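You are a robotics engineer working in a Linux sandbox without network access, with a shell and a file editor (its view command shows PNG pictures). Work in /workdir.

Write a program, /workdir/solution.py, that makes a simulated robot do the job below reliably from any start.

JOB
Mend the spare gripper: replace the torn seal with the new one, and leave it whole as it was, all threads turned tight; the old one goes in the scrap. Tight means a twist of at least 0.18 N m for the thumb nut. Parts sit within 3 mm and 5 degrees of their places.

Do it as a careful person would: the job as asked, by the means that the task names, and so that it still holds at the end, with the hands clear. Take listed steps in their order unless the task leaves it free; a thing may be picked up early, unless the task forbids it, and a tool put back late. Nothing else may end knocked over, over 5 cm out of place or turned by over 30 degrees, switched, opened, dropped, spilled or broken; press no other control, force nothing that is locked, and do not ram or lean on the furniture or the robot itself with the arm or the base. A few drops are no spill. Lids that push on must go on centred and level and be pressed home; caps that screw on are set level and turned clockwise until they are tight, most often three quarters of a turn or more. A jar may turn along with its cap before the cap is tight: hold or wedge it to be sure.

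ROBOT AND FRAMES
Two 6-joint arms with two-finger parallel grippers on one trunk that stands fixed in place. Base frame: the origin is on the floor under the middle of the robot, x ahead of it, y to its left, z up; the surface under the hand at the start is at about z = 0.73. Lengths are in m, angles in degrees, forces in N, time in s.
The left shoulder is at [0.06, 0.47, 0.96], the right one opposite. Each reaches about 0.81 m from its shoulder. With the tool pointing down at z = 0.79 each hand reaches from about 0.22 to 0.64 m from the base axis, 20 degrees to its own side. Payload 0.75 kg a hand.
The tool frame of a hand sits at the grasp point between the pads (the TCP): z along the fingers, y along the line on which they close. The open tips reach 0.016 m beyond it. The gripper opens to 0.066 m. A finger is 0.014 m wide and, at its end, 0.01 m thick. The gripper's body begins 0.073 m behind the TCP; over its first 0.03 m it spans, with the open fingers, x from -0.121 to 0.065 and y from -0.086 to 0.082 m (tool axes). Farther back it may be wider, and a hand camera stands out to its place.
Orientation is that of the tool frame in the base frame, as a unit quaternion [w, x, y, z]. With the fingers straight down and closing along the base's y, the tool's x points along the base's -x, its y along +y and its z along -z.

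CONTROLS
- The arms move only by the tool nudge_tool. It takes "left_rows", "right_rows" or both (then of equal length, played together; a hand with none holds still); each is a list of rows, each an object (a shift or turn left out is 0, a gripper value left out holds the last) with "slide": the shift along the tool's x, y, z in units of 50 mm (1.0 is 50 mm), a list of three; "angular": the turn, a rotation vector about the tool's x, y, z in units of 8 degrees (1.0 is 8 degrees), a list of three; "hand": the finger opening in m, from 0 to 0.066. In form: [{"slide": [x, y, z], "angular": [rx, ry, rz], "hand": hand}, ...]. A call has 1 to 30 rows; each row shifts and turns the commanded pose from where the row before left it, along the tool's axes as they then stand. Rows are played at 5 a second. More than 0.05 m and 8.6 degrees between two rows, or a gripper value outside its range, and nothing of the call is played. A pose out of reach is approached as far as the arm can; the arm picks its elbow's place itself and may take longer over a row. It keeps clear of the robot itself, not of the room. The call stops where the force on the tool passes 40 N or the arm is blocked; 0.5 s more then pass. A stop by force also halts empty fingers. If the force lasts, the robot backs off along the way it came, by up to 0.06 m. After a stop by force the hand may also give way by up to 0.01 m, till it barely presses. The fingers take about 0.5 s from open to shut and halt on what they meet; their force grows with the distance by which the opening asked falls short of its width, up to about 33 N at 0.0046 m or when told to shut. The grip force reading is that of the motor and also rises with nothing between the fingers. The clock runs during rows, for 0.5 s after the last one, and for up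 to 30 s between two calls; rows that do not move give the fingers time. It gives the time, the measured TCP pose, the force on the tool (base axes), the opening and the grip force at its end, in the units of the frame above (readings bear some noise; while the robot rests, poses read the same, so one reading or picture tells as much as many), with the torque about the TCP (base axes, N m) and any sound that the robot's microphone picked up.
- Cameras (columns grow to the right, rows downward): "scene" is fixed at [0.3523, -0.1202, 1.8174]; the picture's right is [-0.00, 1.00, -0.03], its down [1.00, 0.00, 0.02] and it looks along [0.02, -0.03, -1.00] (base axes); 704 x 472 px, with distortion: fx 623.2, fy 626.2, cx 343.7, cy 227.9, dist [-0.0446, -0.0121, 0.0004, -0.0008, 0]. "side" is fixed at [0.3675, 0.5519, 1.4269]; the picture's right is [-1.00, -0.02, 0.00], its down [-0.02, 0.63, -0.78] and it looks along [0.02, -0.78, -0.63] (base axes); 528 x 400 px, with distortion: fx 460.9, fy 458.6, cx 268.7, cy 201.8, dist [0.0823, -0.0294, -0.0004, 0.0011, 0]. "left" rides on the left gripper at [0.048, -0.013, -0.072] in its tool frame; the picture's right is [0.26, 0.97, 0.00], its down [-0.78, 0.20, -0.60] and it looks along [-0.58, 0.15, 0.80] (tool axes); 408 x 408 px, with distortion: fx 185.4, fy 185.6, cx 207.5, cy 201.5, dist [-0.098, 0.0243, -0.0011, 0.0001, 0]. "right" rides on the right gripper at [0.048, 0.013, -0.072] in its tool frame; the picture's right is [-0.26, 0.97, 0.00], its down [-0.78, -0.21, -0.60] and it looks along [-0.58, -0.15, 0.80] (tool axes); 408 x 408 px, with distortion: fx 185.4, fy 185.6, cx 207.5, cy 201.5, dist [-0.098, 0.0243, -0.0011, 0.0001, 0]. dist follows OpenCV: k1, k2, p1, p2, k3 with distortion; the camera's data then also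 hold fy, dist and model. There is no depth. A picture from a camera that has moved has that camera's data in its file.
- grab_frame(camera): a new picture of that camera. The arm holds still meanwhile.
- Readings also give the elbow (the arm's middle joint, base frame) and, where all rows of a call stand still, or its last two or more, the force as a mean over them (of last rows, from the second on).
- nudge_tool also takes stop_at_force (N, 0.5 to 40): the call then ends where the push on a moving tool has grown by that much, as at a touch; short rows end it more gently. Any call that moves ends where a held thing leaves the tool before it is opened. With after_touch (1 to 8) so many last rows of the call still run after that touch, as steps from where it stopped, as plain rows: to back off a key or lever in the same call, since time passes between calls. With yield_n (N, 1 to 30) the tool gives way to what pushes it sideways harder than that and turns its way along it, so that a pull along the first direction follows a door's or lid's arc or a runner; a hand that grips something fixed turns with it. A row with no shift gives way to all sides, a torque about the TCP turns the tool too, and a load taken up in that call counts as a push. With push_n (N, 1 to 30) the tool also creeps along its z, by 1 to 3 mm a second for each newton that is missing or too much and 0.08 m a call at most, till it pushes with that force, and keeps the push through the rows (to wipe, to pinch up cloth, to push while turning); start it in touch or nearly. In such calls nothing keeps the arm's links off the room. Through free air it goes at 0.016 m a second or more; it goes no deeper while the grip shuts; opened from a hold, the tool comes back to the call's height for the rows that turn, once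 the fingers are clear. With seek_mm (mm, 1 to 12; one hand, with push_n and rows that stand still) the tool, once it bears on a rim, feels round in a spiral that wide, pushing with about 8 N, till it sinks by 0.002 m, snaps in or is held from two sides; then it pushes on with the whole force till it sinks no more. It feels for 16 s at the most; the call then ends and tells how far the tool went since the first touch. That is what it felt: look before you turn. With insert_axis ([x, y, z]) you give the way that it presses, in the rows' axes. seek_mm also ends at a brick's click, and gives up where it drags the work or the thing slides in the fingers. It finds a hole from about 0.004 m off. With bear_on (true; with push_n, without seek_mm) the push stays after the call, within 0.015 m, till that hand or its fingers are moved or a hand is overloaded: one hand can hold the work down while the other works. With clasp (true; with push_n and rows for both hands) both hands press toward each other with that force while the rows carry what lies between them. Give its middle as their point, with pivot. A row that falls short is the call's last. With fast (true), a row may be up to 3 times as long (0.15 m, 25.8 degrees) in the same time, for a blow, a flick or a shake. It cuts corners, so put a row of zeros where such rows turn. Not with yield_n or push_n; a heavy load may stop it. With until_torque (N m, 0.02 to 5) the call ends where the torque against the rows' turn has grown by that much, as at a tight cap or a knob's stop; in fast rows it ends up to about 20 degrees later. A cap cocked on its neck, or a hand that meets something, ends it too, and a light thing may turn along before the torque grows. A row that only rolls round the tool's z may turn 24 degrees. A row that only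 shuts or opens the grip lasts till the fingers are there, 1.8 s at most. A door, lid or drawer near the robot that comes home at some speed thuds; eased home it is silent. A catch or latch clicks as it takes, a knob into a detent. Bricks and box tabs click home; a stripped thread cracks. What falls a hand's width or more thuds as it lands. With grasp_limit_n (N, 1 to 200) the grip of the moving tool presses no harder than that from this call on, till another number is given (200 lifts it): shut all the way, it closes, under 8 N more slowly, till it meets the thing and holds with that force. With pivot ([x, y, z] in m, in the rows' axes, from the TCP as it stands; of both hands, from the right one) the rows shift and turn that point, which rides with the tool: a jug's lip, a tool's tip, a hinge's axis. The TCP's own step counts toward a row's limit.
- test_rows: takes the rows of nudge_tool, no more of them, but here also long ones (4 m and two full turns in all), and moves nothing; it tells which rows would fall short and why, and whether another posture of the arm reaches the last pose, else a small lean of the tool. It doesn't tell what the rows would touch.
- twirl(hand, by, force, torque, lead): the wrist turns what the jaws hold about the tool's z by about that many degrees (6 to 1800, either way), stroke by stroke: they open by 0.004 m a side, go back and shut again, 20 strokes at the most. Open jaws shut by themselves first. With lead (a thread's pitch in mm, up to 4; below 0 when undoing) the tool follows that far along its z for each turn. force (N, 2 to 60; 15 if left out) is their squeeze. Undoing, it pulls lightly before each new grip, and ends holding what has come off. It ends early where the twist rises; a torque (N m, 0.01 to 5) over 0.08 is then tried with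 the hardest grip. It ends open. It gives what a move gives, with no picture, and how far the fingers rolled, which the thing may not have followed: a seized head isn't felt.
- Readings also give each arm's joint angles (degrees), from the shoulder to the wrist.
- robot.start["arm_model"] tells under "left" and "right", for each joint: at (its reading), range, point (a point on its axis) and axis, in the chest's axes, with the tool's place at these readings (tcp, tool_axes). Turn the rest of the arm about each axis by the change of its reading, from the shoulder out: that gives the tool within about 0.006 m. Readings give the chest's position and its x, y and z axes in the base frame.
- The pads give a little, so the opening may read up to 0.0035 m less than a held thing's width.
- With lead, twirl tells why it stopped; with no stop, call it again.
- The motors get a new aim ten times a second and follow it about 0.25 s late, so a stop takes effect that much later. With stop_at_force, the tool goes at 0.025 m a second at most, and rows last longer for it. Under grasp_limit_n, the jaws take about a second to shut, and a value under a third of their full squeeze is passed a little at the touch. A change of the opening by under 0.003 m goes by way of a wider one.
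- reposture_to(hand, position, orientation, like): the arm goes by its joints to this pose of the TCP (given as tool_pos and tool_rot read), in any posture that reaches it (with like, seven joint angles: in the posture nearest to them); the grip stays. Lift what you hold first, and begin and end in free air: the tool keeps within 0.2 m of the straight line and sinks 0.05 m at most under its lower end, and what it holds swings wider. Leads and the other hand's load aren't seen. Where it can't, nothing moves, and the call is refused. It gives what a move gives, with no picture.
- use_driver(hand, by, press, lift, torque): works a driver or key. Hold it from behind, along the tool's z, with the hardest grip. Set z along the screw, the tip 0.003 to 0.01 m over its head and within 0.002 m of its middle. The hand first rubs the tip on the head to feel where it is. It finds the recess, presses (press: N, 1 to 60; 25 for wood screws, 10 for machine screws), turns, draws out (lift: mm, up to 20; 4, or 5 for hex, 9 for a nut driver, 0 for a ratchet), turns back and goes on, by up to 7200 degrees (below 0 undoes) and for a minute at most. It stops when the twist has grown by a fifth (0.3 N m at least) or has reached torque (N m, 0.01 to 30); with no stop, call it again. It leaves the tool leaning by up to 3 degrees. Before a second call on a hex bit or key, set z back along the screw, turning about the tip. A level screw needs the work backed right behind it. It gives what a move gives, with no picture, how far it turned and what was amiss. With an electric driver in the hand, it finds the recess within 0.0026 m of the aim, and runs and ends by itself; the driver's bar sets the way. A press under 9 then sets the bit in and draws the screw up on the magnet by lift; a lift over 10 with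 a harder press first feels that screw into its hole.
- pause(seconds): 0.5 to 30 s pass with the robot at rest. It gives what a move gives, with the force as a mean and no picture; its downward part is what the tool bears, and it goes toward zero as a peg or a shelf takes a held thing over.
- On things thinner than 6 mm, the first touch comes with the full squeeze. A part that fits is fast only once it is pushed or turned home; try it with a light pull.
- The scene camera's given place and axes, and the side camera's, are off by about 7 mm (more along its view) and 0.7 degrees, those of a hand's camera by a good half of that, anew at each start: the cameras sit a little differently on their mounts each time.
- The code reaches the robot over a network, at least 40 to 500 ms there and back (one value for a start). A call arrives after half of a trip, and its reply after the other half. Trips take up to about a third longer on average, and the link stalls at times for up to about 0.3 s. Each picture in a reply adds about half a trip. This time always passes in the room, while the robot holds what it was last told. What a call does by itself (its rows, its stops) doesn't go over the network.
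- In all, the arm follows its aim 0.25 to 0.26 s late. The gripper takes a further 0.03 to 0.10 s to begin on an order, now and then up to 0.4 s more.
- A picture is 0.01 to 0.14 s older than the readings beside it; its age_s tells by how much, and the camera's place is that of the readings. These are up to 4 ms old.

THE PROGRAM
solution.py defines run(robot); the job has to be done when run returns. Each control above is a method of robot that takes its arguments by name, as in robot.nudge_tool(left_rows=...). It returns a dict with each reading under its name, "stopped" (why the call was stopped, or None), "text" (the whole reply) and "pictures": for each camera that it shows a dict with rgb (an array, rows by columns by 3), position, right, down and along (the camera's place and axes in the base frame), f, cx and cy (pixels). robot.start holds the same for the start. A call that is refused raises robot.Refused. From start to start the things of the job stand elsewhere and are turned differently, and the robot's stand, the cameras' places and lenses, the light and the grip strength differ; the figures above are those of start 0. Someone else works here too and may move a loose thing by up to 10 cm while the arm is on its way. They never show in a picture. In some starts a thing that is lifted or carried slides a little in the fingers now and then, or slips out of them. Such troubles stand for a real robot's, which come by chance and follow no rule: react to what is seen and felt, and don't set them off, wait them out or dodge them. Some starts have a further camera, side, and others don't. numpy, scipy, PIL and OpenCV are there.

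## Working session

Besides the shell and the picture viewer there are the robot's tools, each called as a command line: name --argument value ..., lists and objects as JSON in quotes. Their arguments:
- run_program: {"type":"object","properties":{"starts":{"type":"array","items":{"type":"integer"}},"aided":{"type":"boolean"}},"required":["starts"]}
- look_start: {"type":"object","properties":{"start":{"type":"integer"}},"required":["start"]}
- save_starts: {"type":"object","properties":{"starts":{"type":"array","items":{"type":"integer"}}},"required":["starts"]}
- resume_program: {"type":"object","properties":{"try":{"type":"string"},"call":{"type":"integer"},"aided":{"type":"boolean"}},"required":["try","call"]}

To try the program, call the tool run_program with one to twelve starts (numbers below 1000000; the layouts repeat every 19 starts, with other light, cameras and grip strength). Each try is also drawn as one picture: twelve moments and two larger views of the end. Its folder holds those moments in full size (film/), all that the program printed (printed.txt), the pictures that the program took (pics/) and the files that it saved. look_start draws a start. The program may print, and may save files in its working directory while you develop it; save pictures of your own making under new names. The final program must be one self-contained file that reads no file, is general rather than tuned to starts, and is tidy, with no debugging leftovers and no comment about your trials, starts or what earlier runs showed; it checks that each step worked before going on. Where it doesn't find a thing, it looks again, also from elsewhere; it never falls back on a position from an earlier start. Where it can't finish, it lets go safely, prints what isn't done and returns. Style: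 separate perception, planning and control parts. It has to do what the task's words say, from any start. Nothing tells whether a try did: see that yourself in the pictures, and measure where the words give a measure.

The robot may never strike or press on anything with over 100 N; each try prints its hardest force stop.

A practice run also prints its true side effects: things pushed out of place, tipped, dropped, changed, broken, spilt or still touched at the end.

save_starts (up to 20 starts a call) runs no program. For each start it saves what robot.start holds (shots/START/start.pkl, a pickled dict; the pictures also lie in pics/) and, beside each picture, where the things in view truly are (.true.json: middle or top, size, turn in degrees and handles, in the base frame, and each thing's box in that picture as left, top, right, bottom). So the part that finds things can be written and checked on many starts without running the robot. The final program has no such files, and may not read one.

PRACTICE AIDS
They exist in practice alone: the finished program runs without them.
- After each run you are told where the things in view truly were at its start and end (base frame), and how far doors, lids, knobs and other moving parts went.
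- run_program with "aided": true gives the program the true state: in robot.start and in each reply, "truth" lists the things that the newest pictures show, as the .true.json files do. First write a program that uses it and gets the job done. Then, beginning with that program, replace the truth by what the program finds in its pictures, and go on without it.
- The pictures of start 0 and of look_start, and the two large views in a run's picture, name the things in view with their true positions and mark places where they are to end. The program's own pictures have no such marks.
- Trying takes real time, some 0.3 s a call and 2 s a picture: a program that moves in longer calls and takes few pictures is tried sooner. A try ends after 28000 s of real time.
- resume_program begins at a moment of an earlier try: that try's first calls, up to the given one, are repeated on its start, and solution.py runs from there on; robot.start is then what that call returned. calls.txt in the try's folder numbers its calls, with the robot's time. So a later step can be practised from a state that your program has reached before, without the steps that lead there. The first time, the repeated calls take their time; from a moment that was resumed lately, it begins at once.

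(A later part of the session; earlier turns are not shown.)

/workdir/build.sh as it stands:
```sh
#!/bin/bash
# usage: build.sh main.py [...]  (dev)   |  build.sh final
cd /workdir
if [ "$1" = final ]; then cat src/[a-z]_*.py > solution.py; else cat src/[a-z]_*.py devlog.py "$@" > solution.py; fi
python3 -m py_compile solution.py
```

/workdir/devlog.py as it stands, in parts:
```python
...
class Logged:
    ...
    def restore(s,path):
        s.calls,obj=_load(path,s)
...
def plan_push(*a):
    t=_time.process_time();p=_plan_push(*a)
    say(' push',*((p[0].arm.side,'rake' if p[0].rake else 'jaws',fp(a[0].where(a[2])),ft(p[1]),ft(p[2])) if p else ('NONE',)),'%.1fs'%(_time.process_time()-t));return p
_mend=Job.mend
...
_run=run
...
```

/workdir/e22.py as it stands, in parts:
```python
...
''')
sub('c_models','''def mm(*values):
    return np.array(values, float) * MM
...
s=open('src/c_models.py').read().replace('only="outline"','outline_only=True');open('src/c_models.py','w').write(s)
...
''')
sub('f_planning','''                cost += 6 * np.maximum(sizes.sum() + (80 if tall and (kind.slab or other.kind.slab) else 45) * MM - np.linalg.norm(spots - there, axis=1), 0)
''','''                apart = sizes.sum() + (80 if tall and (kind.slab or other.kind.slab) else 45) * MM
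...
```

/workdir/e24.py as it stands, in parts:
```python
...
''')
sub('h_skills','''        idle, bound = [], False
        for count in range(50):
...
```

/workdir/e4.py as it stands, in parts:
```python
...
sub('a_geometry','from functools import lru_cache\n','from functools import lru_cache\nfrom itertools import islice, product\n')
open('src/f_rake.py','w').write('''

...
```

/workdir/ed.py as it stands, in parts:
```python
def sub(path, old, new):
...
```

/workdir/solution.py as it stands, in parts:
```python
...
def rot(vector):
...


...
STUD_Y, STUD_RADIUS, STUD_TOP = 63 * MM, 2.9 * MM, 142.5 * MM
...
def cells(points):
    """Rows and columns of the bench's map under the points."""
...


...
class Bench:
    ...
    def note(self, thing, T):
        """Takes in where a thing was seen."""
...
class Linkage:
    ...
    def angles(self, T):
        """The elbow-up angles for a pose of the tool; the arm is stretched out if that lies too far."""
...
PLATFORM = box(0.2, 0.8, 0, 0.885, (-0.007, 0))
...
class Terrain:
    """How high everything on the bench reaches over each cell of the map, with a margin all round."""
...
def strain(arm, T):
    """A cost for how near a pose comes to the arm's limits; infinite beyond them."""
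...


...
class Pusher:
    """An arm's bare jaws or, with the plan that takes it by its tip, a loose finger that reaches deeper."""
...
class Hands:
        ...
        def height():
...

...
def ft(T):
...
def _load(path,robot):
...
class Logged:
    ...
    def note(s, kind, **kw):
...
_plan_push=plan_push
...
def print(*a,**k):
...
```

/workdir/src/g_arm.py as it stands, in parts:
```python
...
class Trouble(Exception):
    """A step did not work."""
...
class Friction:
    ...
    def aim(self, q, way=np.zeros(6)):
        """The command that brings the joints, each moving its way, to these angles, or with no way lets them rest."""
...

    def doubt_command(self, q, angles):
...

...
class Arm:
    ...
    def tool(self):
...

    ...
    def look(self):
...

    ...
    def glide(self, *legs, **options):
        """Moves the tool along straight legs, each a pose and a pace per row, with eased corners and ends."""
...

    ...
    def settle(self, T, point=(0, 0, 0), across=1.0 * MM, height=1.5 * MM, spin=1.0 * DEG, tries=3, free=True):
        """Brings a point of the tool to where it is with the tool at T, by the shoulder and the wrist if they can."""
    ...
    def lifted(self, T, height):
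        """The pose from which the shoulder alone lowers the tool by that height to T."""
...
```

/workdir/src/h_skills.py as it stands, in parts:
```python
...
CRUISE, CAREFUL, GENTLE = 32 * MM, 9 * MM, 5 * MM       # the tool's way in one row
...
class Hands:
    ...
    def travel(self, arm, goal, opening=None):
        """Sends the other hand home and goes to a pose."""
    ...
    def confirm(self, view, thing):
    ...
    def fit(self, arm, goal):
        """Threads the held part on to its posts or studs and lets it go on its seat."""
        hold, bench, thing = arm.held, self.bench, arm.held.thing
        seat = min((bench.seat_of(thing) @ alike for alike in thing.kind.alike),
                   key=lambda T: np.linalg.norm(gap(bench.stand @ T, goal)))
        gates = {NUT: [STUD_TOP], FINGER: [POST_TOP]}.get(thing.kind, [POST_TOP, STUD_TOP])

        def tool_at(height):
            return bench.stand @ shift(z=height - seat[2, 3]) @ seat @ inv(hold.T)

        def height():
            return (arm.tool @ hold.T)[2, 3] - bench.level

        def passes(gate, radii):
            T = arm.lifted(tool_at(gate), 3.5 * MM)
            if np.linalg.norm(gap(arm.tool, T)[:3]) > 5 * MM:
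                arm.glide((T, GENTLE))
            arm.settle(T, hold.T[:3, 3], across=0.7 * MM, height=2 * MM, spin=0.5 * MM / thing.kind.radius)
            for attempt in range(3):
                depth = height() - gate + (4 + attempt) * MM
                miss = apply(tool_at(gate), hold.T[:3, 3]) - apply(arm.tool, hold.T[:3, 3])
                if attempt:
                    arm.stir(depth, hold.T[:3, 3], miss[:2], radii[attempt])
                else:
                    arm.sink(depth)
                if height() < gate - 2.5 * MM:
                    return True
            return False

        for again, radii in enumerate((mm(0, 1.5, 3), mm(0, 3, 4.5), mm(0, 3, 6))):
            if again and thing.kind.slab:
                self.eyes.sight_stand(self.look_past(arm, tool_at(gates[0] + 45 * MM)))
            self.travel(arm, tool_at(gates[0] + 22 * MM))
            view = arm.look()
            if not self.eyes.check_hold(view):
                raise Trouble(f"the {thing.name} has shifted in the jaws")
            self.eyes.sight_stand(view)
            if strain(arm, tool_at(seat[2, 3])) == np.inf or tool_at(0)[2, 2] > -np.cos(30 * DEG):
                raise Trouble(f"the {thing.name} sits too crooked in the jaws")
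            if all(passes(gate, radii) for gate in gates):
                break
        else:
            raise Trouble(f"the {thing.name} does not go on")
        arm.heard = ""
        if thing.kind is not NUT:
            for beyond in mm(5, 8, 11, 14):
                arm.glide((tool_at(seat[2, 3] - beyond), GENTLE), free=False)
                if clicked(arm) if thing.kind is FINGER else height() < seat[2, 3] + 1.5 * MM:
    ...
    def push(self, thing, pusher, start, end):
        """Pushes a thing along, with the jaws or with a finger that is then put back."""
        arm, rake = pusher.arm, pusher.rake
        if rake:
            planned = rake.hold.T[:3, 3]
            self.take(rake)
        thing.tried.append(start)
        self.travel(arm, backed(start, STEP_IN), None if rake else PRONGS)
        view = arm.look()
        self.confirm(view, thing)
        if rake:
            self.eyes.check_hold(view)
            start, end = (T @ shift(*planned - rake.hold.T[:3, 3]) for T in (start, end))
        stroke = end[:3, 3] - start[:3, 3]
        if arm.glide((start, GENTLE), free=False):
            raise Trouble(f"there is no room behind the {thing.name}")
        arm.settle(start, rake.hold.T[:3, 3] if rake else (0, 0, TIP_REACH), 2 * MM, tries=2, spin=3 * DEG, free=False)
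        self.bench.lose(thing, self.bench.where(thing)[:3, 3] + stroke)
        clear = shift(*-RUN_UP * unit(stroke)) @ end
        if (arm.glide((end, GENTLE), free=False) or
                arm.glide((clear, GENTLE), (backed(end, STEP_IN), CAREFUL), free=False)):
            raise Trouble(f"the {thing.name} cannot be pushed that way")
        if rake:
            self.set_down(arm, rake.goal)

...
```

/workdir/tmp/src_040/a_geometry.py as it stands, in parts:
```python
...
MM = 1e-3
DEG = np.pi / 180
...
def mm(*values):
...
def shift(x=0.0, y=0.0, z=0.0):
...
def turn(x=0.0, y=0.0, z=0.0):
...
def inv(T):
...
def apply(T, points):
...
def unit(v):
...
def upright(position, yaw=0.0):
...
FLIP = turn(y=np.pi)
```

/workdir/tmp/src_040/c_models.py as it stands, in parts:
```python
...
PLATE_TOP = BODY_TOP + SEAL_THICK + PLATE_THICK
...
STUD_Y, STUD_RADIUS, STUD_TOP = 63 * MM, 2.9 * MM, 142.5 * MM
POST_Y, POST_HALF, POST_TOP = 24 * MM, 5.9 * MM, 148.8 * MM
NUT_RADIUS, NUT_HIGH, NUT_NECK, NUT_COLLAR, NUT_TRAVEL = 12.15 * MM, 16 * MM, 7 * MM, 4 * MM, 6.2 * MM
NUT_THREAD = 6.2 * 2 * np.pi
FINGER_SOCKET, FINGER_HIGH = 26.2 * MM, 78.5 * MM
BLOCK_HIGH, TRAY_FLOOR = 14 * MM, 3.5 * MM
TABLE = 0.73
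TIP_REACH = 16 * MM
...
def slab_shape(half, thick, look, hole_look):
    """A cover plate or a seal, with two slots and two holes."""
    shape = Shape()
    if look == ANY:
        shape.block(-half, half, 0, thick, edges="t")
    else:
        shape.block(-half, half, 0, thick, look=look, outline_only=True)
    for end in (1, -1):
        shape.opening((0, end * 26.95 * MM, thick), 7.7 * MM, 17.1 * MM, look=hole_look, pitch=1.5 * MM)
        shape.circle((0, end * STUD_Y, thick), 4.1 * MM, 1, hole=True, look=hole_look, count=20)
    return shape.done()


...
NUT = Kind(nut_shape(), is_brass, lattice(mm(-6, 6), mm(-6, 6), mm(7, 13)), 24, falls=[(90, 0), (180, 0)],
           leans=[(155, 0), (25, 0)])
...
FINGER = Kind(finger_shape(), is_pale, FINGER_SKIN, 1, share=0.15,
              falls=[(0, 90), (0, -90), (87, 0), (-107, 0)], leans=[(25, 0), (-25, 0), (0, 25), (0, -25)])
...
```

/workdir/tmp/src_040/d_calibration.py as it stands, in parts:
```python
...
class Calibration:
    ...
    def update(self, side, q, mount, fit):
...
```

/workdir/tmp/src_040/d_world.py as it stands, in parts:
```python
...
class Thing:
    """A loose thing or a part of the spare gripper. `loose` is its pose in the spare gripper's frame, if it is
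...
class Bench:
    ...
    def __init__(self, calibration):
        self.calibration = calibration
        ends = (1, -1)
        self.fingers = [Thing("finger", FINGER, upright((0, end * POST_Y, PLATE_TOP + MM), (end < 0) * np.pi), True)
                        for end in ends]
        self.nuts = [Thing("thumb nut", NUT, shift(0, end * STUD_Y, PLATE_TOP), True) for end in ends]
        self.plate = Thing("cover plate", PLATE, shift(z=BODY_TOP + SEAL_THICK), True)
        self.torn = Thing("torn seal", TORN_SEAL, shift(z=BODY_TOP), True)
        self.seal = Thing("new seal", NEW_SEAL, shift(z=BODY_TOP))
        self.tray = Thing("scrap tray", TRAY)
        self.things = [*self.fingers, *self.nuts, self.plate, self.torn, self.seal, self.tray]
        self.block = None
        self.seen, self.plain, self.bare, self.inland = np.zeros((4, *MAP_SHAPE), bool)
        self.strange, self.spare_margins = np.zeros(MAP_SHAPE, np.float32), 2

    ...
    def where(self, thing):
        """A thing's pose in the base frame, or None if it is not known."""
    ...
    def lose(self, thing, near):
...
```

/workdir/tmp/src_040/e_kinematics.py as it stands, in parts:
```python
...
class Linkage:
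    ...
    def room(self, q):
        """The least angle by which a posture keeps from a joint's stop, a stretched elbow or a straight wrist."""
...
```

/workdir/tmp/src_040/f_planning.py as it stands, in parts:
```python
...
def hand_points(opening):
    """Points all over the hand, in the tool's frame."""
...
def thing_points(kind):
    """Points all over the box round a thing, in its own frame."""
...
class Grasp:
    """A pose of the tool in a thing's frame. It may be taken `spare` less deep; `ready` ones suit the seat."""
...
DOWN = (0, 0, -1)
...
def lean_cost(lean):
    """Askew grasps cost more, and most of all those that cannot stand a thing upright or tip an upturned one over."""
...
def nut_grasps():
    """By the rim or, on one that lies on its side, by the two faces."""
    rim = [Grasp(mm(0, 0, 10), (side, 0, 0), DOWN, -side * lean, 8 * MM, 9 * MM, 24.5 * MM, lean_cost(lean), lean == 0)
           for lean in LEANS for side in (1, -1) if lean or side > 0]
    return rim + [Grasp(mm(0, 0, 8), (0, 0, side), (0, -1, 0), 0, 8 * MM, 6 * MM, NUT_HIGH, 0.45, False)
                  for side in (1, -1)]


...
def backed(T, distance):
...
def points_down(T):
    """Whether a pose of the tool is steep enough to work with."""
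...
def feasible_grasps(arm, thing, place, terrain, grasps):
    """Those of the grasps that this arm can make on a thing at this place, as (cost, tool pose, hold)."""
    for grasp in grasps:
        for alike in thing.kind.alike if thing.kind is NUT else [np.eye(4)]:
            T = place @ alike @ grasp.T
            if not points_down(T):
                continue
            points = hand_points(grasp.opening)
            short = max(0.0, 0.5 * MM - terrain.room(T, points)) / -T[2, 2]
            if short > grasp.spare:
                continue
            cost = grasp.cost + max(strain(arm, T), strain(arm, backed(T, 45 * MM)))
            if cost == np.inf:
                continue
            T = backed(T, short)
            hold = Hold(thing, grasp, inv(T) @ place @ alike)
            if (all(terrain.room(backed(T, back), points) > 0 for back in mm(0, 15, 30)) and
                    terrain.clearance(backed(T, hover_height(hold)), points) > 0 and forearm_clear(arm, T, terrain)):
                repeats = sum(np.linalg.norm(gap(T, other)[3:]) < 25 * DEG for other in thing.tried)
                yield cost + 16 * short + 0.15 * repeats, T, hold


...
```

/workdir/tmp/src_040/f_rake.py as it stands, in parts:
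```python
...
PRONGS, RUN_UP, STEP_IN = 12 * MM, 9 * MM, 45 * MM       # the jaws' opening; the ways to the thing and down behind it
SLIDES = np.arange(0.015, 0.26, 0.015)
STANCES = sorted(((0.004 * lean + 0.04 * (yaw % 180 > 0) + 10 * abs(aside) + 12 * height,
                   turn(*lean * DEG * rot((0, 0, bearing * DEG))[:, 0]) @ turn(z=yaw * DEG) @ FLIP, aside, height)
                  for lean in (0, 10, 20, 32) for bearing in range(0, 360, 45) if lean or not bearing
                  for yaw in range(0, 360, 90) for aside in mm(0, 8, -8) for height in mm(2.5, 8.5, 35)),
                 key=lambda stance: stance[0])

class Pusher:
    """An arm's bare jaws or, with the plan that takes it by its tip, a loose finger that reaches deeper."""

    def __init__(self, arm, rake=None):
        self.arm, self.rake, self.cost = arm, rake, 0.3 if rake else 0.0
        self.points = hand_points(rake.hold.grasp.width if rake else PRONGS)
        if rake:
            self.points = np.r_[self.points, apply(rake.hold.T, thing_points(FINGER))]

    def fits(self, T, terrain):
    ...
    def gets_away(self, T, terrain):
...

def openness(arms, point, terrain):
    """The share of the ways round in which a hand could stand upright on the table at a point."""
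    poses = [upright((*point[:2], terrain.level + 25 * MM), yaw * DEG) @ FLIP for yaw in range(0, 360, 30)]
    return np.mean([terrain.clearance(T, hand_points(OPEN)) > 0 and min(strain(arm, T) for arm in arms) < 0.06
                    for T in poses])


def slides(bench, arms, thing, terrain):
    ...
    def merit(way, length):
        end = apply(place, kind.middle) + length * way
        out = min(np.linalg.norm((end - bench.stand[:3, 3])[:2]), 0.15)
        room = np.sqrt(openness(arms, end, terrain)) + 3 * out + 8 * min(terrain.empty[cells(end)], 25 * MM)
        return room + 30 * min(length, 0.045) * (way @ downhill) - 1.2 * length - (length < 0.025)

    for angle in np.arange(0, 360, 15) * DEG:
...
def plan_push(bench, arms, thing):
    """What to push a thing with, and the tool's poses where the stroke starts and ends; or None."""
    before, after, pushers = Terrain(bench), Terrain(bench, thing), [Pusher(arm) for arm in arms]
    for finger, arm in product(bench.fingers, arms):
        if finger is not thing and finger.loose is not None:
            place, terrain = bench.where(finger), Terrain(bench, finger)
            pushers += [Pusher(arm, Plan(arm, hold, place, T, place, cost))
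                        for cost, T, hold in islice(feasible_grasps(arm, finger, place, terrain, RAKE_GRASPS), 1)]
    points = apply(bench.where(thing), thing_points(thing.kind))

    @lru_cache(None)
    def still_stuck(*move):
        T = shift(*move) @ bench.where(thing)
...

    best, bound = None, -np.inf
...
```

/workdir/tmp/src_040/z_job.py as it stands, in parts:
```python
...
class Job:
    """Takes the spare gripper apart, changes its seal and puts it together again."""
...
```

```bash
cd /workdir && rm -rf tmp/src_042 && cp -r src tmp/src_042 && cat > e25.py <<'EOF'
from ed import sub
# shallower grasp on a nut, more room over the table
sub('f_planning','''    rim = [Grasp(mm(0, 0, 10), (side, 0, 0), DOWN, -side * lean, 8 * MM, 9 * MM, 24.5 * MM, lean_cost(lean), lean == 0)
''','''    rim = [Grasp(mm(0, 0, 10), (side, 0, 0), DOWN, -side * lean, *mm(5.5, 6.5, 24.5), lean_cost(lean), lean == 0)
''')
sub('f_planning','short = max(0.0, 0.5 * MM - terrain.room(T, points))','short = max(0.0, 1.5 * MM - terrain.room(T, points))')
# fingers' seats
sub('c_models','''FINGER_SOCKET, FINGER_HIGH = 26.2 * MM, 78.5 * MM
''','''FINGER_Y, FINGER_SOCKET, FINGER_HIGH = 24.4 * MM, 26.2 * MM, 78.5 * MM
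''')
sub('d_world','''        self.fingers = [Thing("finger", FINGER, upright((0, end * POST_Y, PLATE_TOP + MM), (end < 0) * np.pi), True)''',
 '''        self.fingers = [Thing("finger", FINGER, upright((0, end * FINGER_Y, PLATE_TOP + MM), (end < 0) * np.pi), True)''')
# aim short
sub('h_skills','''        """Threads the held part on to its posts or studs and lets it go on its seat."""
''','''        """Threads the held part on to its posts or studs and lets it go on its seat. It aims a little short, since
        bearing down stretches the arm."""
''')
sub('h_skills','''        gates = {NUT: [STUD_TOP], FINGER: [POST_TOP]}.get(thing.kind, [POST_TOP, STUD_TOP])

        def tool_at(height):
            return bench.stand @ shift(z=height - seat[2, 3]) @ seat @ inv(hold.T)
''','''        gates = {NUT: [STUD_TOP + MM], FINGER: [POST_TOP]}.get(thing.kind, [POST_TOP, STUD_TOP])
        back = unit((arm.linkage.shoulder - goal[:3, 3]) * (1, 1, 0))

        def tool_at(height, short=MM):
            return shift(*short * back) @ bench.stand @ shift(z=height - seat[2, 3]) @ seat @ inv(hold.T)
''')
sub('h_skills','''        def passes(gate, radii):
            T = arm.lifted(tool_at(gate), 3.5 * MM)
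''','''        def passes(gate, short, radii):
            T = arm.lifted(tool_at(gate, short), 3.5 * MM)
''')
sub('h_skills','''apply(tool_at(gate), hold.T[:3, 3]) - apply''','''apply(tool_at(gate, short), hold.T[:3, 3]) - apply''')
sub('h_skills','''        for again, radii in enumerate((mm(0, 1.5, 3), mm(0, 3, 4.5), mm(0, 3, 6))):
''','''        for again, (short, *radii) in enumerate((mm(1, 0, 1.5, 3), mm(2.5, 0, 3, 4.5), mm(0, 0, 3, 6))):
''')
sub('h_skills','passes(gate, radii) for gate','passes(gate, short, radii) for gate')
# the hook
sub('c_models','''POST_Y, POST_HALF, POST_TOP = 24 * MM, 5.9 * MM, 148.8 * MM
''','''POST_Y, POST_HALF, POST_TOP, SLOT_Y = 24 * MM, 5.9 * MM, 148.8 * MM, 26.95 * MM
''')
sub('c_models','end * 26.95 * MM, thick','end * SLOT_Y, thick')
sub('f_rake','for height in mm(2.5, 8.5, 35))','for height in mm(4.5, 8.5, 35))')
sub('f_rake','''        self.arm, self.rake, self.cost = arm, rake, 0.3 if rake else 0.0
        self.points = hand_points(rake.hold.grasp.width if rake else PRONGS)
''','''        self.arm, self.rake, self.cost = arm, rake, 0.3 if rake else 0.0
        self.opening = None if rake else PRONGS
        self.points = hand_points(rake.hold.grasp.width if rake else PRONGS)
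''')
sub('f_rake','''def openness(''','''class Hook(Pusher):
    """An arm's shut jaws, whose tips go into a slot of a slab at this place to drag it off a wall."""

    def __init__(self, arm, place, terrain):
        super().__init__(arm)
        self.cost, self.opening, self.points, self.poses = 0.25, 0.0, hand_points(0), []
        for lean, side, yaw, end in product((0, 12, 22, 32, 42), (1, -1), (0, np.pi), (1, -1)):
            stance = turn(y=side * lean * DEG) @ turn(z=yaw) @ FLIP
            tips = apply(stance, self.points)
            tips = tips[tips[:, 2] < tips[:, 2].min() + 6 * MM]
            T = place @ shift(-tips[:, 0].mean(), end * SLOT_Y, 4.5 * MM - tips[:, 2].min()) @ stance
            if points_down(T) and self.fits(T, terrain) and self.gets_away(T, terrain):
                self.poses.append((self.cost + 0.004 * lean, T))

    def starts(self, points, way, terrain):
        return self.poses


def openness(''')
sub('f_rake','''    points = apply(bench.where(thing), thing_points(thing.kind))

''','''    pushers += [Hook(arm, bench.where(thing), after) for arm in arms if thing.kind.slab]
    points = apply(bench.where(thing), thing_points(thing.kind))

''')
sub('h_skills','''        self.travel(arm, backed(start, STEP_IN), None if rake else PRONGS)
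        view = arm.look()
        self.confirm(view, thing)
''','''        self.travel(arm, backed(start, STEP_IN), pusher.opening)
        view, before = arm.look(), self.bench.where(thing)
        self.confirm(view, thing)
        start, end = (shift(*(self.bench.where(thing) - before)[:2, 3]) @ T for T in (start, end))
''')
sub('h_skills','''        if arm.glide((start, GENTLE), free=False):
            raise Trouble(f"there is no room behind the {thing.name}")
        arm.settle(start, rake.hold.T[:3, 3] if rake else (0, 0, TIP_REACH), 2 * MM, tries=2, spin=3 * DEG, free=False)
        self.bench.lose(thing, self.bench.where(thing)[:3, 3] + stroke)
        clear = shift(*-RUN_UP * unit(stroke)) @ end
        if (arm.glide((end, GENTLE), free=False) or
                arm.glide((clear, GENTLE), (backed(end, STEP_IN), CAREFUL), free=False)):
            raise Trouble(f"the {thing.name} cannot be pushed that way")
''','''        stopped = arm.glide((start, GENTLE), free=False)
        if not stopped:
            tip = rake.hold.T[:3, 3] if rake else (0, 0, TIP_REACH)
            arm.settle(start, tip, across=2 * MM, spin=3 * DEG, tries=2, free=False)
            self.bench.lose(thing, self.bench.where(thing)[:3, 3] + stroke)
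            stopped = arm.glide((end, GENTLE), free=False)
        here = arm.tool if stopped else end
        clear = here if stopped else shift(*-RUN_UP * unit(stroke)) @ end
        if arm.glide((clear, GENTLE), (backed(here, STEP_IN), CAREFUL), free=False) or stopped:
            raise Trouble(f"the {thing.name} cannot be pushed that way")
''')
sub('h_skills','''        """Pushes a thing along, with the jaws or with a finger that is then put back."""''','''        """Pushes or drags a thing along, with the jaws or with a finger that is then put back."""''')
sub('devlog.py',"""'rake' if p[0].rake else 'jaws'""","""'rake' if p[0].rake else type(p[0]).__name__""")
EOF
python3 e25.py && cat > x_hook.py <<'EOF'
def main(robot):
    job=robot.restore('/workdir/runs/041_start107/ck_07.pkl')
    for arm in job.arms:
        arm.reply=robot.start
    job.steps=job.steps[:1]
    Job.__init__=lambda s,robot:s.__dict__.update(job.__dict__)
    Job.survey=lambda s:0
    _run(robot)
EOF
./build.sh x_hook.py && sed -n 1,116p src/a_geometry.py | grep -n "def \|import"
```

```text
9:from functools import lru_cache, partial
10:from itertools import islice, product, takewhile
12:import cv2
13:import numpy as np
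14:from scipy.spatial import ConvexHull
15:from scipy.spatial.transform import Rotation
25:def mm(*values):
29:def lattice(xs, ys, zs):
33:def box(half_x, half_y, z0, z1, centre=(0, 0)):
37:def pose(position=(0, 0, 0), rotation=None):
45:def rot(vector):
49:def rotvec(R):
53:def shift(x=0.0, y=0.0, z=0.0):
57:def turn(x=0.0, y=0.0, z=0.0):
61:def inv(T):
65:def apply(T, points):
69:def step(twist):
74:def gap(A, B):
80:def skew(v):
84:def adjoint(T):
90:def unit(v):
95:def wrap(angle):
99:def yaw_of(T):
103:def tilt_of(T):
107:def upright(position, yaw=0.0):
111:def spread(shift_mm, turn_deg):
```

resume_program --try "041_start107" --call 208 --aided true

```text
start 107: the program ran to its end; ended at 591 s after 49 calls; force stops 0; side effects: none; picture: runs/043_start107/film.png
truly, at the start (base frame, m): seal middle [0.354, 0.119, 0.749], turned -78.0 degrees; cover plate middle [0.364, -0.13, 0.856], turned -90.0 degrees; thumb nut middle [0.364, -0.067, 0.869], turned -90.0 degrees; gripper finger middle [0.364, -0.107, 0.901], turned -90.0 degrees; thumb nut middle [0.364, -0.193, 0.869], turned -90.0 degrees; gripper finger middle [0.364, -0.153, 0.901], turned 90.0 degrees; torn seal middle [0.364, -0.13, 0.847], turned -90.0 degrees; scrap top [0.454, -0.4, 0.733], turned -90.0 degrees; seal block middle [0.354, 0.119, 0.737], turned -78.0 degrees; scrap tray middle [0.454, -0.4, 0.745], turned -90.0 degrees; leaflet middle [0.645, -0.199, 0.863], turned -87.0 degrees
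truly, at the end (base frame, m): seal middle [0.364, -0.131, 0.847], turned -91.0 degrees; cover plate middle [0.245, -0.261, 0.734], turned -91.0 degrees; thumb nut middle [0.568, -0.502, 0.738], turned -163.0 degrees; gripper finger middle [0.477, -0.22, 0.769], turned 121.0 degrees; thumb nut middle [0.308, -0.438, 0.738], turned -99.0 degrees; gripper finger middle [0.335, -0.513, 0.769], turned 30.0 degrees; torn seal middle [0.462, -0.401, 0.739], turned -90.0 degrees; scrap top [0.464, -0.399, 0.733], turned -90.0 degrees; garnish board middle [0.299, 0.445, 0.803], turned 0.0 degrees; garnish board middle [0.299, 0.49, 0.803], turned 0.0 degrees; garnish board middle [0.299, 0.535, 0.803], turned 0.0 degrees; beaker middle [0.464, 0.445, 0.771], turned 90.0 degrees; board block middle [0.299, 0.49, 0.743], turned -90.0 degrees; scrap tray middle [0.464, -0.399, 0.745], turned -90.0 degrees; beaker middle [0.464, 0.545, 0.771], turned 90.0 degrees; seal block middle [0.355, 0.119, 0.737], turned -78.0 degrees
trying again: the cover plate is not where it was
trying again: there is no way to take the cover plate
trying again: there is no way to take the cover plate
trying again: there is no way to take the cover plate
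trying again: there is no way to take the cover plate
trying again: there is no way to take the cover plate
trying again: there is no way to take the cover plate
trying again: there is no way to take the cover plate
trying again: there is no way to take the cover plate
trying again: there is no way to take the cover plate
trying again: there is no way to take the cover plate
trying again: there is no way to take the cover plate
trying again: there is no way to take the cover plate
trying again: there is no way to take the cover plate
trying again: there is no way to take the cover plate
trying again: there is no way to take the cover plate
trying again: there is no way to take the cover plate
trying again: there is no way to take the cover plate
trying again: there is no way to take the cover plate
trying again: there is no way to take the cover plate
trying again: there is no way to take the cover plate
trying again: there is no way to take the cover plate
trying again: there is no way to take the cover plate
trying again: there is no way to take the cover plate
stopped: the cover plate could not be brought to the seat
not done: cover plate to the seat
```

```bash
cd /workdir && cat > t50.py <<'EOF'
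import numpy as np, solution as S
from solution import *
class R: pass
job=S._load('/workdir/runs/041_start107/ck_07.pkl',R())[1]
b=job.bench
b.note(b.plate,upright((.2375,-.2625,b.level),-4*DEG))
terrain=Terrain(b,b.plate);place=b.where(b.plate)
for arm in job.arms[:1]:
    p=Pusher(arm);p.points=hand_points(0)
    for lean,side,yaw,end in product((0,12,22,32,42),(1,),(0,np.pi),(1,-1)):
        stance = turn(y=side * lean * DEG) @ turn(z=yaw) @ FLIP
        tips = apply(stance, p.points)
        tips = tips[tips[:, 2] < tips[:, 2].min() + 6 * MM]
        T = place @ shift(-tips[:, 0].mean(), end * SLOT_Y, 4.5 * MM - tips[:, 2].min()) @ stance
        P=apply(T,p.points);c=P[:,2]-terrain.level-terrain.height[cells(P)]
        print(lean,side,round(yaw),end,'room %.1f'%(terrain.room(T,p.points)/MM),'at',p.points[c.argmin()]/MM,P[c.argmin()]/MM,'strain %.2f %.2f'%(strain(arm,T),strain(arm,backed(T,STEP_IN))),arm.linkage.angles(T)/DEG,p.gets_away(T,terrain))
print(arm.linkage.limits/DEG)
EOF
python3 t50.py
```

```text
0 1 0 1 room -76.2 at [ 46. -30. -62.] [ 191.9  -262.37  811.45] strain 0.05 0.00 [ 52.51  32.32 121.57  -0.    26.11  56.51] False
0 1 0 -1 room -76.2 at [ 46. -30. -62.] [ 188.14 -316.14  811.45] strain 0.08 0.01 [ 45.75  28.32 130.73  -0.    20.95  49.75] False
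0 1 3 1 room -69.2 at [-45. -33. -69.] [ 196.29 -199.52  818.45] strain 0.05 0.00 [  52.68   32.26  121.69    0.     26.04 -123.32] False
0 1 3 -1 room -69.2 at [-45. -88. -69.] [ 196.37 -198.42  818.45] strain 0.08 0.01 [  45.92   28.26  130.87    0.     20.87 -130.08] False
12 1 0 1 room -61.9 at [ 70. -30. -62.] [ 185.65 -261.93  825.75] strain 0.00 0.00 [ 45.86  35.58 115.63  15.11  37.56  37.15] False
12 1 0 -1 room -64.4 at [ 58. -30. -62.] [ 193.6  -316.52  823.26] strain 0.00 0.00 [ 38.81  31.83 124.16  14.73  33.76  29.85] False
12 1 3 1 room -57.1 at [-59.  30. -69.] [ 196.86 -262.72  830.52] strain 0.00 0.00 [  45.99   35.48  115.77   15.16   37.51 -142.77] False
12 1 3 -1 room -57.1 at [-59. -18. -69.] [ 196.45 -268.6   830.52] strain 0.00 0.00 [  38.95   31.72  124.31   14.79   33.7  -150.07] False
22 1 0 1 room -22.2 at [-81.  30. -69.] [ 345.92 -212.99  784.54] strain 0.00 0.00 [ 41.63  39.56 110.44  21.2   47.78  28.86] False
22 1 0 -1 room -53.0 at [ 70. -30. -62.] [ 195.69 -316.67  834.61] strain 0.00 0.00 [ 34.62  36.1  118.56  19.47  44.55  22.38] False
22 1 3 1 room -42.0 at [ 70. -30. -62.] [ 332.18 -212.03  782.54] strain 0.00 0.00 [  41.75   39.43  110.6    21.26   47.74 -151.08] False
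22 1 3 -1 room -42.0 at [-81. -30. -69.] [ 191.37 -256.22  845.6 ] strain 0.00 0.00 [  34.73   35.96  118.73   19.53   44.5  -157.57] False
32 1 0 1 room -37.6 at [-70.  30. -69.] [ 340.2  -212.59  772.15] strain 0.00 0.00 [ 38.24  44.44 105.01  24.86  57.93  23.78] False
32 1 0 -1 room -37.6 at [-45.  88. -85.] [ 327.8  -207.62  798.96] strain 0.00 0.00 [ 31.36  41.27 112.82  21.99  54.97  17.98] False
32 1 3 1 room -34.5 at [ 70. -30. -62.] [ 335.62 -212.27  766.74] strain 0.00 0.00 [  38.34   44.29  105.18   24.92   57.9  -156.18] False
32 1 3 -1 room -34.5 at [  40.  -88. -105.] [ 333.26 -208.    819.1 ] strain 0.03 0.01 [  31.45   41.11  113.     22.05   54.94 -161.98] False
42 1 0 1 room -138.4 at [-7.  0. 16.] [  95.16 -225.53  749.24] strain 0.00 0.00 [ 53.48  39.13 121.54  43.95  54.39  20.08] False
42 1 0 -1 room -138.4 at [-7.  0. 16.] [  91.41 -279.3   749.24] strain 0.00 0.00 [ 46.79  36.31 130.7   41.83  51.03  12.95] False
42 1 3 1 room -34.9 at [ 70. -30. -62.] [ 339.43 -212.54  749.93] strain 0.01 0.00 [  35.33   50.08   98.95   27.17   68.23 -159.44] False
42 1 3 -1 room -34.9 at [ 40. -88. -85.] [ 332.83 -207.97  787.09] strain 0.05 0.03 [  28.62   47.16  106.53   23.38   65.39 -164.76] False
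[[-175.    175.  ]
 [ -92.79   81.21]
 [  -9.18  166.82]
 [-175.    175.  ]
 [-105.05  125.95]
 [-175.    175.  ]]
```

```bash
cd /workdir && cat > t51.py <<'EOF'
import numpy as np, solution as S
from solution import *
class R: pass
job=S._load('/workdir/runs/041_start107/ck_07.pkl',R())[1]
b=job.bench
for x,y,yw in ((.2375,-.2625,-4),(.227,-.223,-2),(.225,-.3,0)):
  b.note(b.plate,upright((x,y,b.level),yw*DEG))
  terrain=Terrain(b,b.plate);place=b.where(b.plate)
  arm=job.arms[0]
  p=Pusher(arm);p.points=hand_points(0)
  for along in (-63,-27,27,63):
    ok=[]
    for lean,bearing,yaw in product((0,12,22,32,42),range(0,360,45),range(0,360,30)):
        stance = turn(*lean * DEG * rot((0, 0, (bearing+90) * DEG))[:, 0]) @ turn(z=yaw*DEG) @ FLIP
        tips = apply(stance, p.points)
        tips = tips[tips[:, 2] < tips[:, 2].min() + 6 * MM]
        T = place @ shift(-tips[:, 0].mean(), along*MM-tips[:, 1].mean(), 6 * MM - tips[:, 2].min()) @ stance
        if p.fits(T,terrain) and p.gets_away(T,terrain):
            far=max([0]+[l for l in range(10,100,10) if all(p.fits(shift(k*MM)@T,terrain) for k in range(10,l+1,10))])
            ok.append((lean,bearing,yaw,far))
    print(x,y,along,len(ok),ok[:14])
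EOF
python3 t51.py
```

```text
0.2375 -0.2625 -63 8 [(32, 0, 0, 0), (32, 0, 30, 0), (32, 0, 330, 10), (42, 0, 120, 20), (42, 0, 150, 60), (42, 0, 240, 30), (42, 0, 270, 30), (42, 0, 300, 40)]
0.2375 -0.2625 -27 6 [(32, 0, 270, 90), (42, 0, 120, 20), (42, 0, 240, 20), (42, 0, 270, 30), (42, 0, 300, 30), (42, 315, 30, 50)]
0.2375 -0.2625 27 0 []
0.2375 -0.2625 63 0 []
0.227 -0.223 -63 2 [(42, 0, 240, 30), (42, 0, 270, 40)]
0.227 -0.223 -27 0 []
0.227 -0.223 27 0 []
0.227 -0.223 63 0 []
0.225 -0.3 -63 5 [(32, 0, 0, 10), (42, 0, 90, 40), (42, 0, 120, 30), (42, 0, 240, 30), (42, 0, 270, 40)]
0.225 -0.3 -27 4 [(32, 0, 0, 10), (42, 0, 120, 30), (42, 0, 240, 30), (42, 0, 270, 40)]
0.225 -0.3 27 0 []
0.225 -0.3 63 0 []
```

```bash
cd /workdir && cat > e26.py <<'EOF'
from ed import sub
s=open('src/f_rake.py').read()
a=s.index('class Hook(');b=s.index('def openness(')
s=s[:a]+'''class Claw(Pusher):
    """An arm's shut jaws, whose tips bear on a slot or a hole of a slab at this place to drag it off a wall."""

    def __init__(self, arm, place, terrain):
        super().__init__(arm)
        self.cost, self.opening, self.points, self.poses = 0.1, 0.0, hand_points(0), []
        for lean, stance in attitudes((0, 12, 22, 32, 42, 50), 30):
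            tips = apply(stance, self.points)
            tips = tips[tips[:, 2] < tips[:, 2].min() + 4 * MM]
            for along in (SLOT_Y, -SLOT_Y, STUD_Y, -STUD_Y):
                T = shift(*apply(place, (0, along, 6 * MM)) - (*tips.mean(0)[:2], tips[:, 2].min())) @ stance
                if self.fits(T, terrain) and self.gets_away(T, terrain):
                    self.poses.append((self.cost + 0.003 * lean + abs(along), T))

    def starts(self, points, way, terrain):
        return sorted(self.poses, key=lambda start: start[0])


'''+s[b:]
a=s.index('STANCES =');b=s.index('class Pusher')
s=s[:a]+'''

def attitudes(leans, stride):
    """Turns of the tool that lean it so far any way round, at yaws a stride apart; each with its lean."""
    return [(lean, turn(*lean * DEG * rot((0, 0, bearing * DEG))[:, 0]) @ turn(z=yaw * DEG) @ FLIP)
            for lean in leans for bearing in range(0, 360 if lean else 1, 45) for yaw in range(0, 360, stride)]


STANCES = sorted(((0.004 * lean + 0.04 * abs(stance[0, 1]) + 10 * abs(aside) + 12 * height, stance, aside, height)
                  for lean, stance in attitudes((0, 10, 20, 32), 90) for aside in mm(0, 8, -8)
                  for height in mm(4.5, 8.5, 35)), key=lambda stance: stance[0])


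'''+s[b:]
open('src/f_rake.py','w').write(s)
sub('f_rake','Hook(arm, bench','Claw(arm, bench')
sub('f_rake','''        room = np.sqrt(openness(arms, end, terrain)) + 3 * out + 8 * min(terrain.empty[cells(end)], 25 * MM)
''','''        room = np.sqrt(openness(arms, end, terrain)) + 3 * out + 8 * min(terrain.empty[cells(end)], 25 * MM)
        room += 10 * min(end[0] - PLATFORM[:, 0].max(), 0.1)
''')
EOF
python3 e26.py && ./build.sh x_hook.py && cat > t52.py <<'EOF'
import numpy as np, solution as S, time
from solution import *
class R: pass
job=S._load('/workdir/runs/041_start107/ck_07.pkl',R())[1]
b=job.bench
for x,y,yw in ((.2375,-.2625,-4),(.227,-.223,-2),(.225,-.3,0),(.26,-.27,15),(.23,-.12,0)):
  b.note(b.plate,upright((x,y,b.level),yw*DEG));t=time.time()
  p=S._plan_push(b,job.arms,b.plate)
  print(x,y,yw,*((type(p[0]).__name__,p[0].arm.side,bool(p[0].rake),ft(p[1]),ft(p[2])) if p else ('NONE',)),'%.1fs'%(time.time()-t))
EOF
python3 t52.py
```

```text
0.2375 -0.2625 -4 Claw right False (237.7 -289.9 23.8 yaw -90 lean 32) (329.0 -381.1 23.8 yaw -90 lean 32) 0.6s
0.227 -0.223 -2 Claw right False (229.9 -286.5 23.5 yaw -90 lean 42) (268.1 -324.6 23.5 yaw -90 lean 42) 2.5s
0.225 -0.3 0 Claw right False (228.3 -326.4 25.3 yaw 120 lean 42) (277.1 -375.1 25.3 yaw 120 lean 42) 2.4s
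0.26 -0.27 15 Claw right False (267.5 -296.0 20.9 yaw 0 lean 0) (348.1 -376.6 20.9 yaw 0 lean 0) 0.6s
0.23 -0.12 0 Pusher right True (243.5 -214.6 82.5 yaw 90 lean 10) (243.5 -145.6 82.5 yaw 90 lean 10) 2.8s
```

resume_program --try "041_start107" --call 208 --aided true

```text
start 107: the program ran to its end; ended at 588 s after 36 calls; force stops 0; side effects: none; picture: runs/044_start107/film.png
truly, at the start (base frame, m): seal middle [0.354, 0.119, 0.749], turned -78.0 degrees; cover plate middle [0.364, -0.13, 0.856], turned -90.0 degrees; thumb nut middle [0.364, -0.067, 0.869], turned -90.0 degrees; gripper finger middle [0.364, -0.107, 0.901], turned -90.0 degrees; thumb nut middle [0.364, -0.193, 0.869], turned -90.0 degrees; gripper finger middle [0.364, -0.153, 0.901], turned 90.0 degrees; torn seal middle [0.364, -0.13, 0.847], turned -90.0 degrees; scrap top [0.454, -0.4, 0.733], turned -90.0 degrees; seal block middle [0.354, 0.119, 0.737], turned -78.0 degrees; scrap tray middle [0.454, -0.4, 0.745], turned -90.0 degrees; leaflet middle [0.645, -0.199, 0.863], turned -87.0 degrees
truly, at the end (base frame, m): seal middle [0.364, -0.13, 0.847], turned -90.0 degrees; cover plate middle [0.365, -0.13, 0.856], turned -90.0 degrees; thumb nut middle [0.568, -0.502, 0.738], turned -163.0 degrees; gripper finger middle [0.477, -0.22, 0.769], turned 121.0 degrees; thumb nut middle [0.308, -0.438, 0.738], turned -99.0 degrees; gripper finger middle [0.335, -0.513, 0.769], turned 30.0 degrees; torn seal middle [0.462, -0.401, 0.739], turned -90.0 degrees; scrap top [0.464, -0.399, 0.733], turned -90.0 degrees; garnish board middle [0.299, 0.445, 0.803], turned 0.0 degrees; garnish board middle [0.299, 0.49, 0.803], turned 0.0 degrees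; garnish board middle [0.299, 0.535, 0.803], turned 0.0 degrees; beaker middle [0.464, 0.445, 0.771], turned 90.0 degrees; board block middle [0.299, 0.49, 0.743], turned -90.0 degrees; scrap tray middle [0.464, -0.399, 0.745], turned -90.0 degrees; beaker middle [0.464, 0.545, 0.771], turned 90.0 degrees; seal block middle [0.355, 0.119, 0.737], turned -78.0 degrees
trying again: the cover plate is not where it was
```

```bash
cd /workdir && cut -c1-180 runs/044_start107/dev.txt | head -30; ls runs/044_start107/pics
```

```text
 208    0 CHECKPOINT 11
 208    0 BRING cover plate seat
 208    0  plan right final cost 0.13 from (302.4 -317.3 -1.1 yaw -0 tilt 0) tool (302.4 -317.3 16.4 yaw -90 lean 0) to (358.3 -132.0 120.9 yaw -0 tilt 0) tool (358.3 -132.0 138.4 
 209  496   went right (301.8 -320.9 55.2 yaw -90 lean 0) miss [-0.62 -3.57  1.25] F [-0.5 -0.3  0.2]
 210  496   search p1 scrap tray () None m0.90/n20 m0.90/n21 m0.50/n20  0.1s
 210  496   locate p1 cover plate None m0.12/n330 expected (302.4 -317.3 0.1 yaw -0 tilt 0) true-bel [-57.37  56.31  -0.61] tilt 0
 210  496 >>> trying again: the cover plate is not where it was
 211  500   went right (301.3 -314.7 198.7 yaw 0 lean 0) miss [-1.04  2.58 -0.25] F [-2.2 -1.8 -1.9]
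 212  500   search p2 cover plate (False,) (238.6 -262.2 -1.7 yaw -2 tilt 0) m0.99/n331 m0.45/n340 m0.67/n220 true-bel [6.35 1.21 1.19] tilt 0 0.6s
 212  500  plan NONE 0.0s
 212  500  push right Claw (238.6 -262.2 -1.7 yaw -2 tilt 0) (239.9 -289.6 23.2 yaw -90 lean 32) (331.1 -380.9 23.2 yaw -90 lean 32) 0.5s
 213  507   went right (265.1 -287.7 59.9 yaw -90 lean 32) miss [ 1.41  1.95 -1.48] F [ 1.7 -0.3 -1.2]
 214  507   locate p3 cover plate (239.2 -263.3 0.5 yaw -2 tilt 0) m1.00/n189 [0.6 -1.1 2.2 | 0.0 0.0 -0.5] true-bel [ 5.82  2.34 -1.02] tilt 0
 219  526   went right (329.3 -356.0 197.2 yaw -0 lean 0) miss [-1.1  -1.49 -1.73] F [ 0.4 -0.3  0.9]
 220  526   search p4 scrap tray () (459.3 -400.7 -4.5 yaw -1 tilt 0) m0.99/n111 m0.90/n113 m0.70/n114 true-bel [4.74 1.66 4.54] tilt 0 0.2s
 220  526   search p4 cover plate (True,) (321.4 -345.7 -1.4 yaw 9 tilt 3) m0.99/n340 m0.99/n340 m0.99/n340 true-bel [ 7.36 -0.32  0.91] tilt 0 5.3s
 220  526  plan right final cost 0.15 from (321.4 -345.7 0.8 yaw 9 tilt 3) tool (322.2 -345.7 18.4 yaw 99 lean 3) to (358.3 -132.0 120.9 yaw -0 tilt 0) tool (358.3 -132.0 138.6 yaw
 221  537   went right (323.2 -345.2 57.2 yaw 99 lean 3) miss [-0.74  0.54  1.45] F [-2.8 -2.2 -0.3]
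 222  537   search p5 scrap tray () None m0.97/n35 m0.88/n41 m0.41/n39  0.1s
 222  537   locate p5 cover plate (321.8 -347.9 0.9 yaw 8 tilt 0) m1.00/n334 [-0.0 -2.3 2.3 | -0.5 -2.6 -0.3] true-bel [ 7.16  1.95 -1.41] tilt 0
 224  541   settle True 1 miss [-0.3 0.5 -1.3 | -0.1 -0.2 0.7]
 227  546   settle False 2 miss [2.0 1.1 -0.0 | 0.1 0.0 0.5]
 228  548   grip 0.0 tool (324.5 -347.3 18.4 yaw 99 lean 0) part  F [2.5 1.6 0.2] w 55.5
 229  553   went right (358.2 -132.1 186.3 yaw 90 lean 0) miss [ 0.54  0.41 -0.95] F [-2.1 -3.  -3.4]
 230  553   hold p6 True m0.95/n304 [0.1 0.4 0.9 | -0.4 -0.3 -0.4] true-bel [6.83 2.01 0.84] tilt 0
 230  553   stand p6 right False  innov [0.0 0.0 0.0 | 0.0 0.0 0.0] 0.0s
 233  558   settle True 2 miss [-0.4 -0.5 0.8 | -0.2 -0.2 -0.0]
 234  560   sink 8.3 tool (357.5 -133.9 162.2 yaw 90 lean 0) part (357.5 -133.7 145.6 yaw -0 tilt 0) F [-0.3 -0.4 -1.8] w 55.5
 235  566   stir 2.9 tool (357.4 -133.5 158.3 yaw 90 lean 1) part (357.3 -133.4 141.7 yaw -1 tilt 1) F [-1.8 -1.7 -2.9] w 55.5
 237  569   settle True 2 miss [-0.2 -0.4 0.8 | -0.5 0.3 0.1]
250_right.json
250_right.png
252_right.json
252_right.png
254_right.json
254_right.png
256_right.json
256_right.png
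263_right.json
263_right.png
265_right.json
265_right.png
274_right.json
274_right.png
288_right.json
288_right.png
```

```bash
cd /workdir && cat > x_hook.py <<'EOF'
def main(robot):
    job=robot.restore('/workdir/runs/041_start107/ck_07.pkl')
    for arm in job.arms:
        arm.reply=robot.start;arm.command=arm.linkage.tool(arm.friction.aim(arm.q));arm.friction.doubt_command(arm.q,.5*DEG)
    job.steps=job.steps[:1]
    job.bench.lose(job.bench.plate,np.array([.23,-.23,.73]))
    Job.__init__=lambda s,robot:s.__dict__.update(job.__dict__)
    Job.survey=lambda s:0
    _run(robot)
EOF
./build.sh x_hook.py; grep "search p.*cover plate" runs/041_start107/dev.txt | cut -c1-100 | sed -n 5,16p
```

```text
 254  643   search p37 cover plate (True,) (229.9 -249.6 -2.4 yaw 177 tilt 0) m0.99/n323 m0.99/n323 
 261  671   search p39 cover plate (True,) (227.0 -223.0 -2.7 yaw -2 tilt 3) m0.99/n340 m0.99/n340 m
 282  730   search p43 cover plate (True,) (225.1 -199.2 -2.6 yaw 179 tilt 3) m0.98/n325 m0.98/n325 
 302  795   search p47 cover plate (True,) (277.9 -614.7 22.8 yaw -79 tilt 47) m0.95/n205 m0.95/n191
 304  810   search p48 cover plate (True,) (231.2 -212.8 -7.7 yaw 1 tilt 0) m0.99/n337 m0.99/n337 m0
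 306  822   search p49 cover plate (True,) (517.8 -364.2 1.1 yaw -10 tilt 15) m0.94/n198 m0.93/n204 
 310  842   search p51 cover plate (True,) (525.0 -619.1 29.1 yaw -75 tilt 54) m0.85/n87 m0.87/n91 m
 312  858   search p52 cover plate (True,) None m0.68/n240 m0.68/n211 m1.00/n103  7.6s
 314  870   search p53 cover plate (True,) (715.0 -449.6 26.4 yaw 151 tilt 27) m0.97/n263 m0.97/n263
 316  883   search p54 cover plate (True,) (763.2 -502.8 26.6 yaw 13 tilt 42) m0.98/n298 m0.98/n284 
 318  899   search p55 cover plate (True,) (762.7 -533.2 20.9 yaw -1 tilt 50) m1.00/n145 m0.50/n274 
 320  915   search p56 cover plate (True,) (779.6 -551.5 8.9 yaw 1 tilt 40) m0.95/n128 m0.86/n133 m0
```

resume_program --try "041_start107" --call 261 --aided true

```text
start 107: the program ran to its end; ended at 795 s after 46 calls; force stops 2, the hardest at 44 N; side effects: none; picture: runs/045_start107/film.png
truly, at the start (base frame, m): seal middle [0.354, 0.119, 0.749], turned -78.0 degrees; cover plate middle [0.364, -0.13, 0.856], turned -90.0 degrees; thumb nut middle [0.364, -0.067, 0.869], turned -90.0 degrees; gripper finger middle [0.364, -0.107, 0.901], turned -90.0 degrees; thumb nut middle [0.364, -0.193, 0.869], turned -90.0 degrees; gripper finger middle [0.364, -0.153, 0.901], turned 90.0 degrees; torn seal middle [0.364, -0.13, 0.847], turned -90.0 degrees; scrap top [0.454, -0.4, 0.733], turned -90.0 degrees; seal block middle [0.354, 0.119, 0.737], turned -78.0 degrees; scrap tray middle [0.454, -0.4, 0.745], turned -90.0 degrees; leaflet middle [0.645, -0.199, 0.863], turned -87.0 degrees
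truly, at the end (base frame, m): seal middle [0.364, -0.131, 0.847], turned -90.0 degrees; cover plate middle [0.364, -0.131, 0.856], turned -90.0 degrees; thumb nut middle [0.568, -0.502, 0.738], turned -163.0 degrees; gripper finger middle [0.483, -0.22, 0.769], turned 122.0 degrees; thumb nut middle [0.308, -0.438, 0.738], turned -99.0 degrees; gripper finger middle [0.335, -0.513, 0.769], turned 30.0 degrees; torn seal middle [0.462, -0.401, 0.739], turned -90.0 degrees; scrap top [0.464, -0.399, 0.733], turned -90.0 degrees; garnish board middle [0.299, 0.445, 0.803], turned 0.0 degrees; garnish board middle [0.299, 0.49, 0.803], turned 0.0 degrees; garnish board middle [0.299, 0.535, 0.803], turned 0.0 degrees; beaker middle [0.464, 0.445, 0.771], turned 90.0 degrees; board block middle [0.299, 0.49, 0.743], turned -90.0 degrees; scrap tray middle [0.464, -0.399, 0.745], turned -90.0 degrees; beaker middle [0.464, 0.545, 0.771], turned 90.0 degrees; seal block middle [0.355, 0.119, 0.737], turned -78.0 degrees
trying again: the cover plate cannot be pushed that way
```

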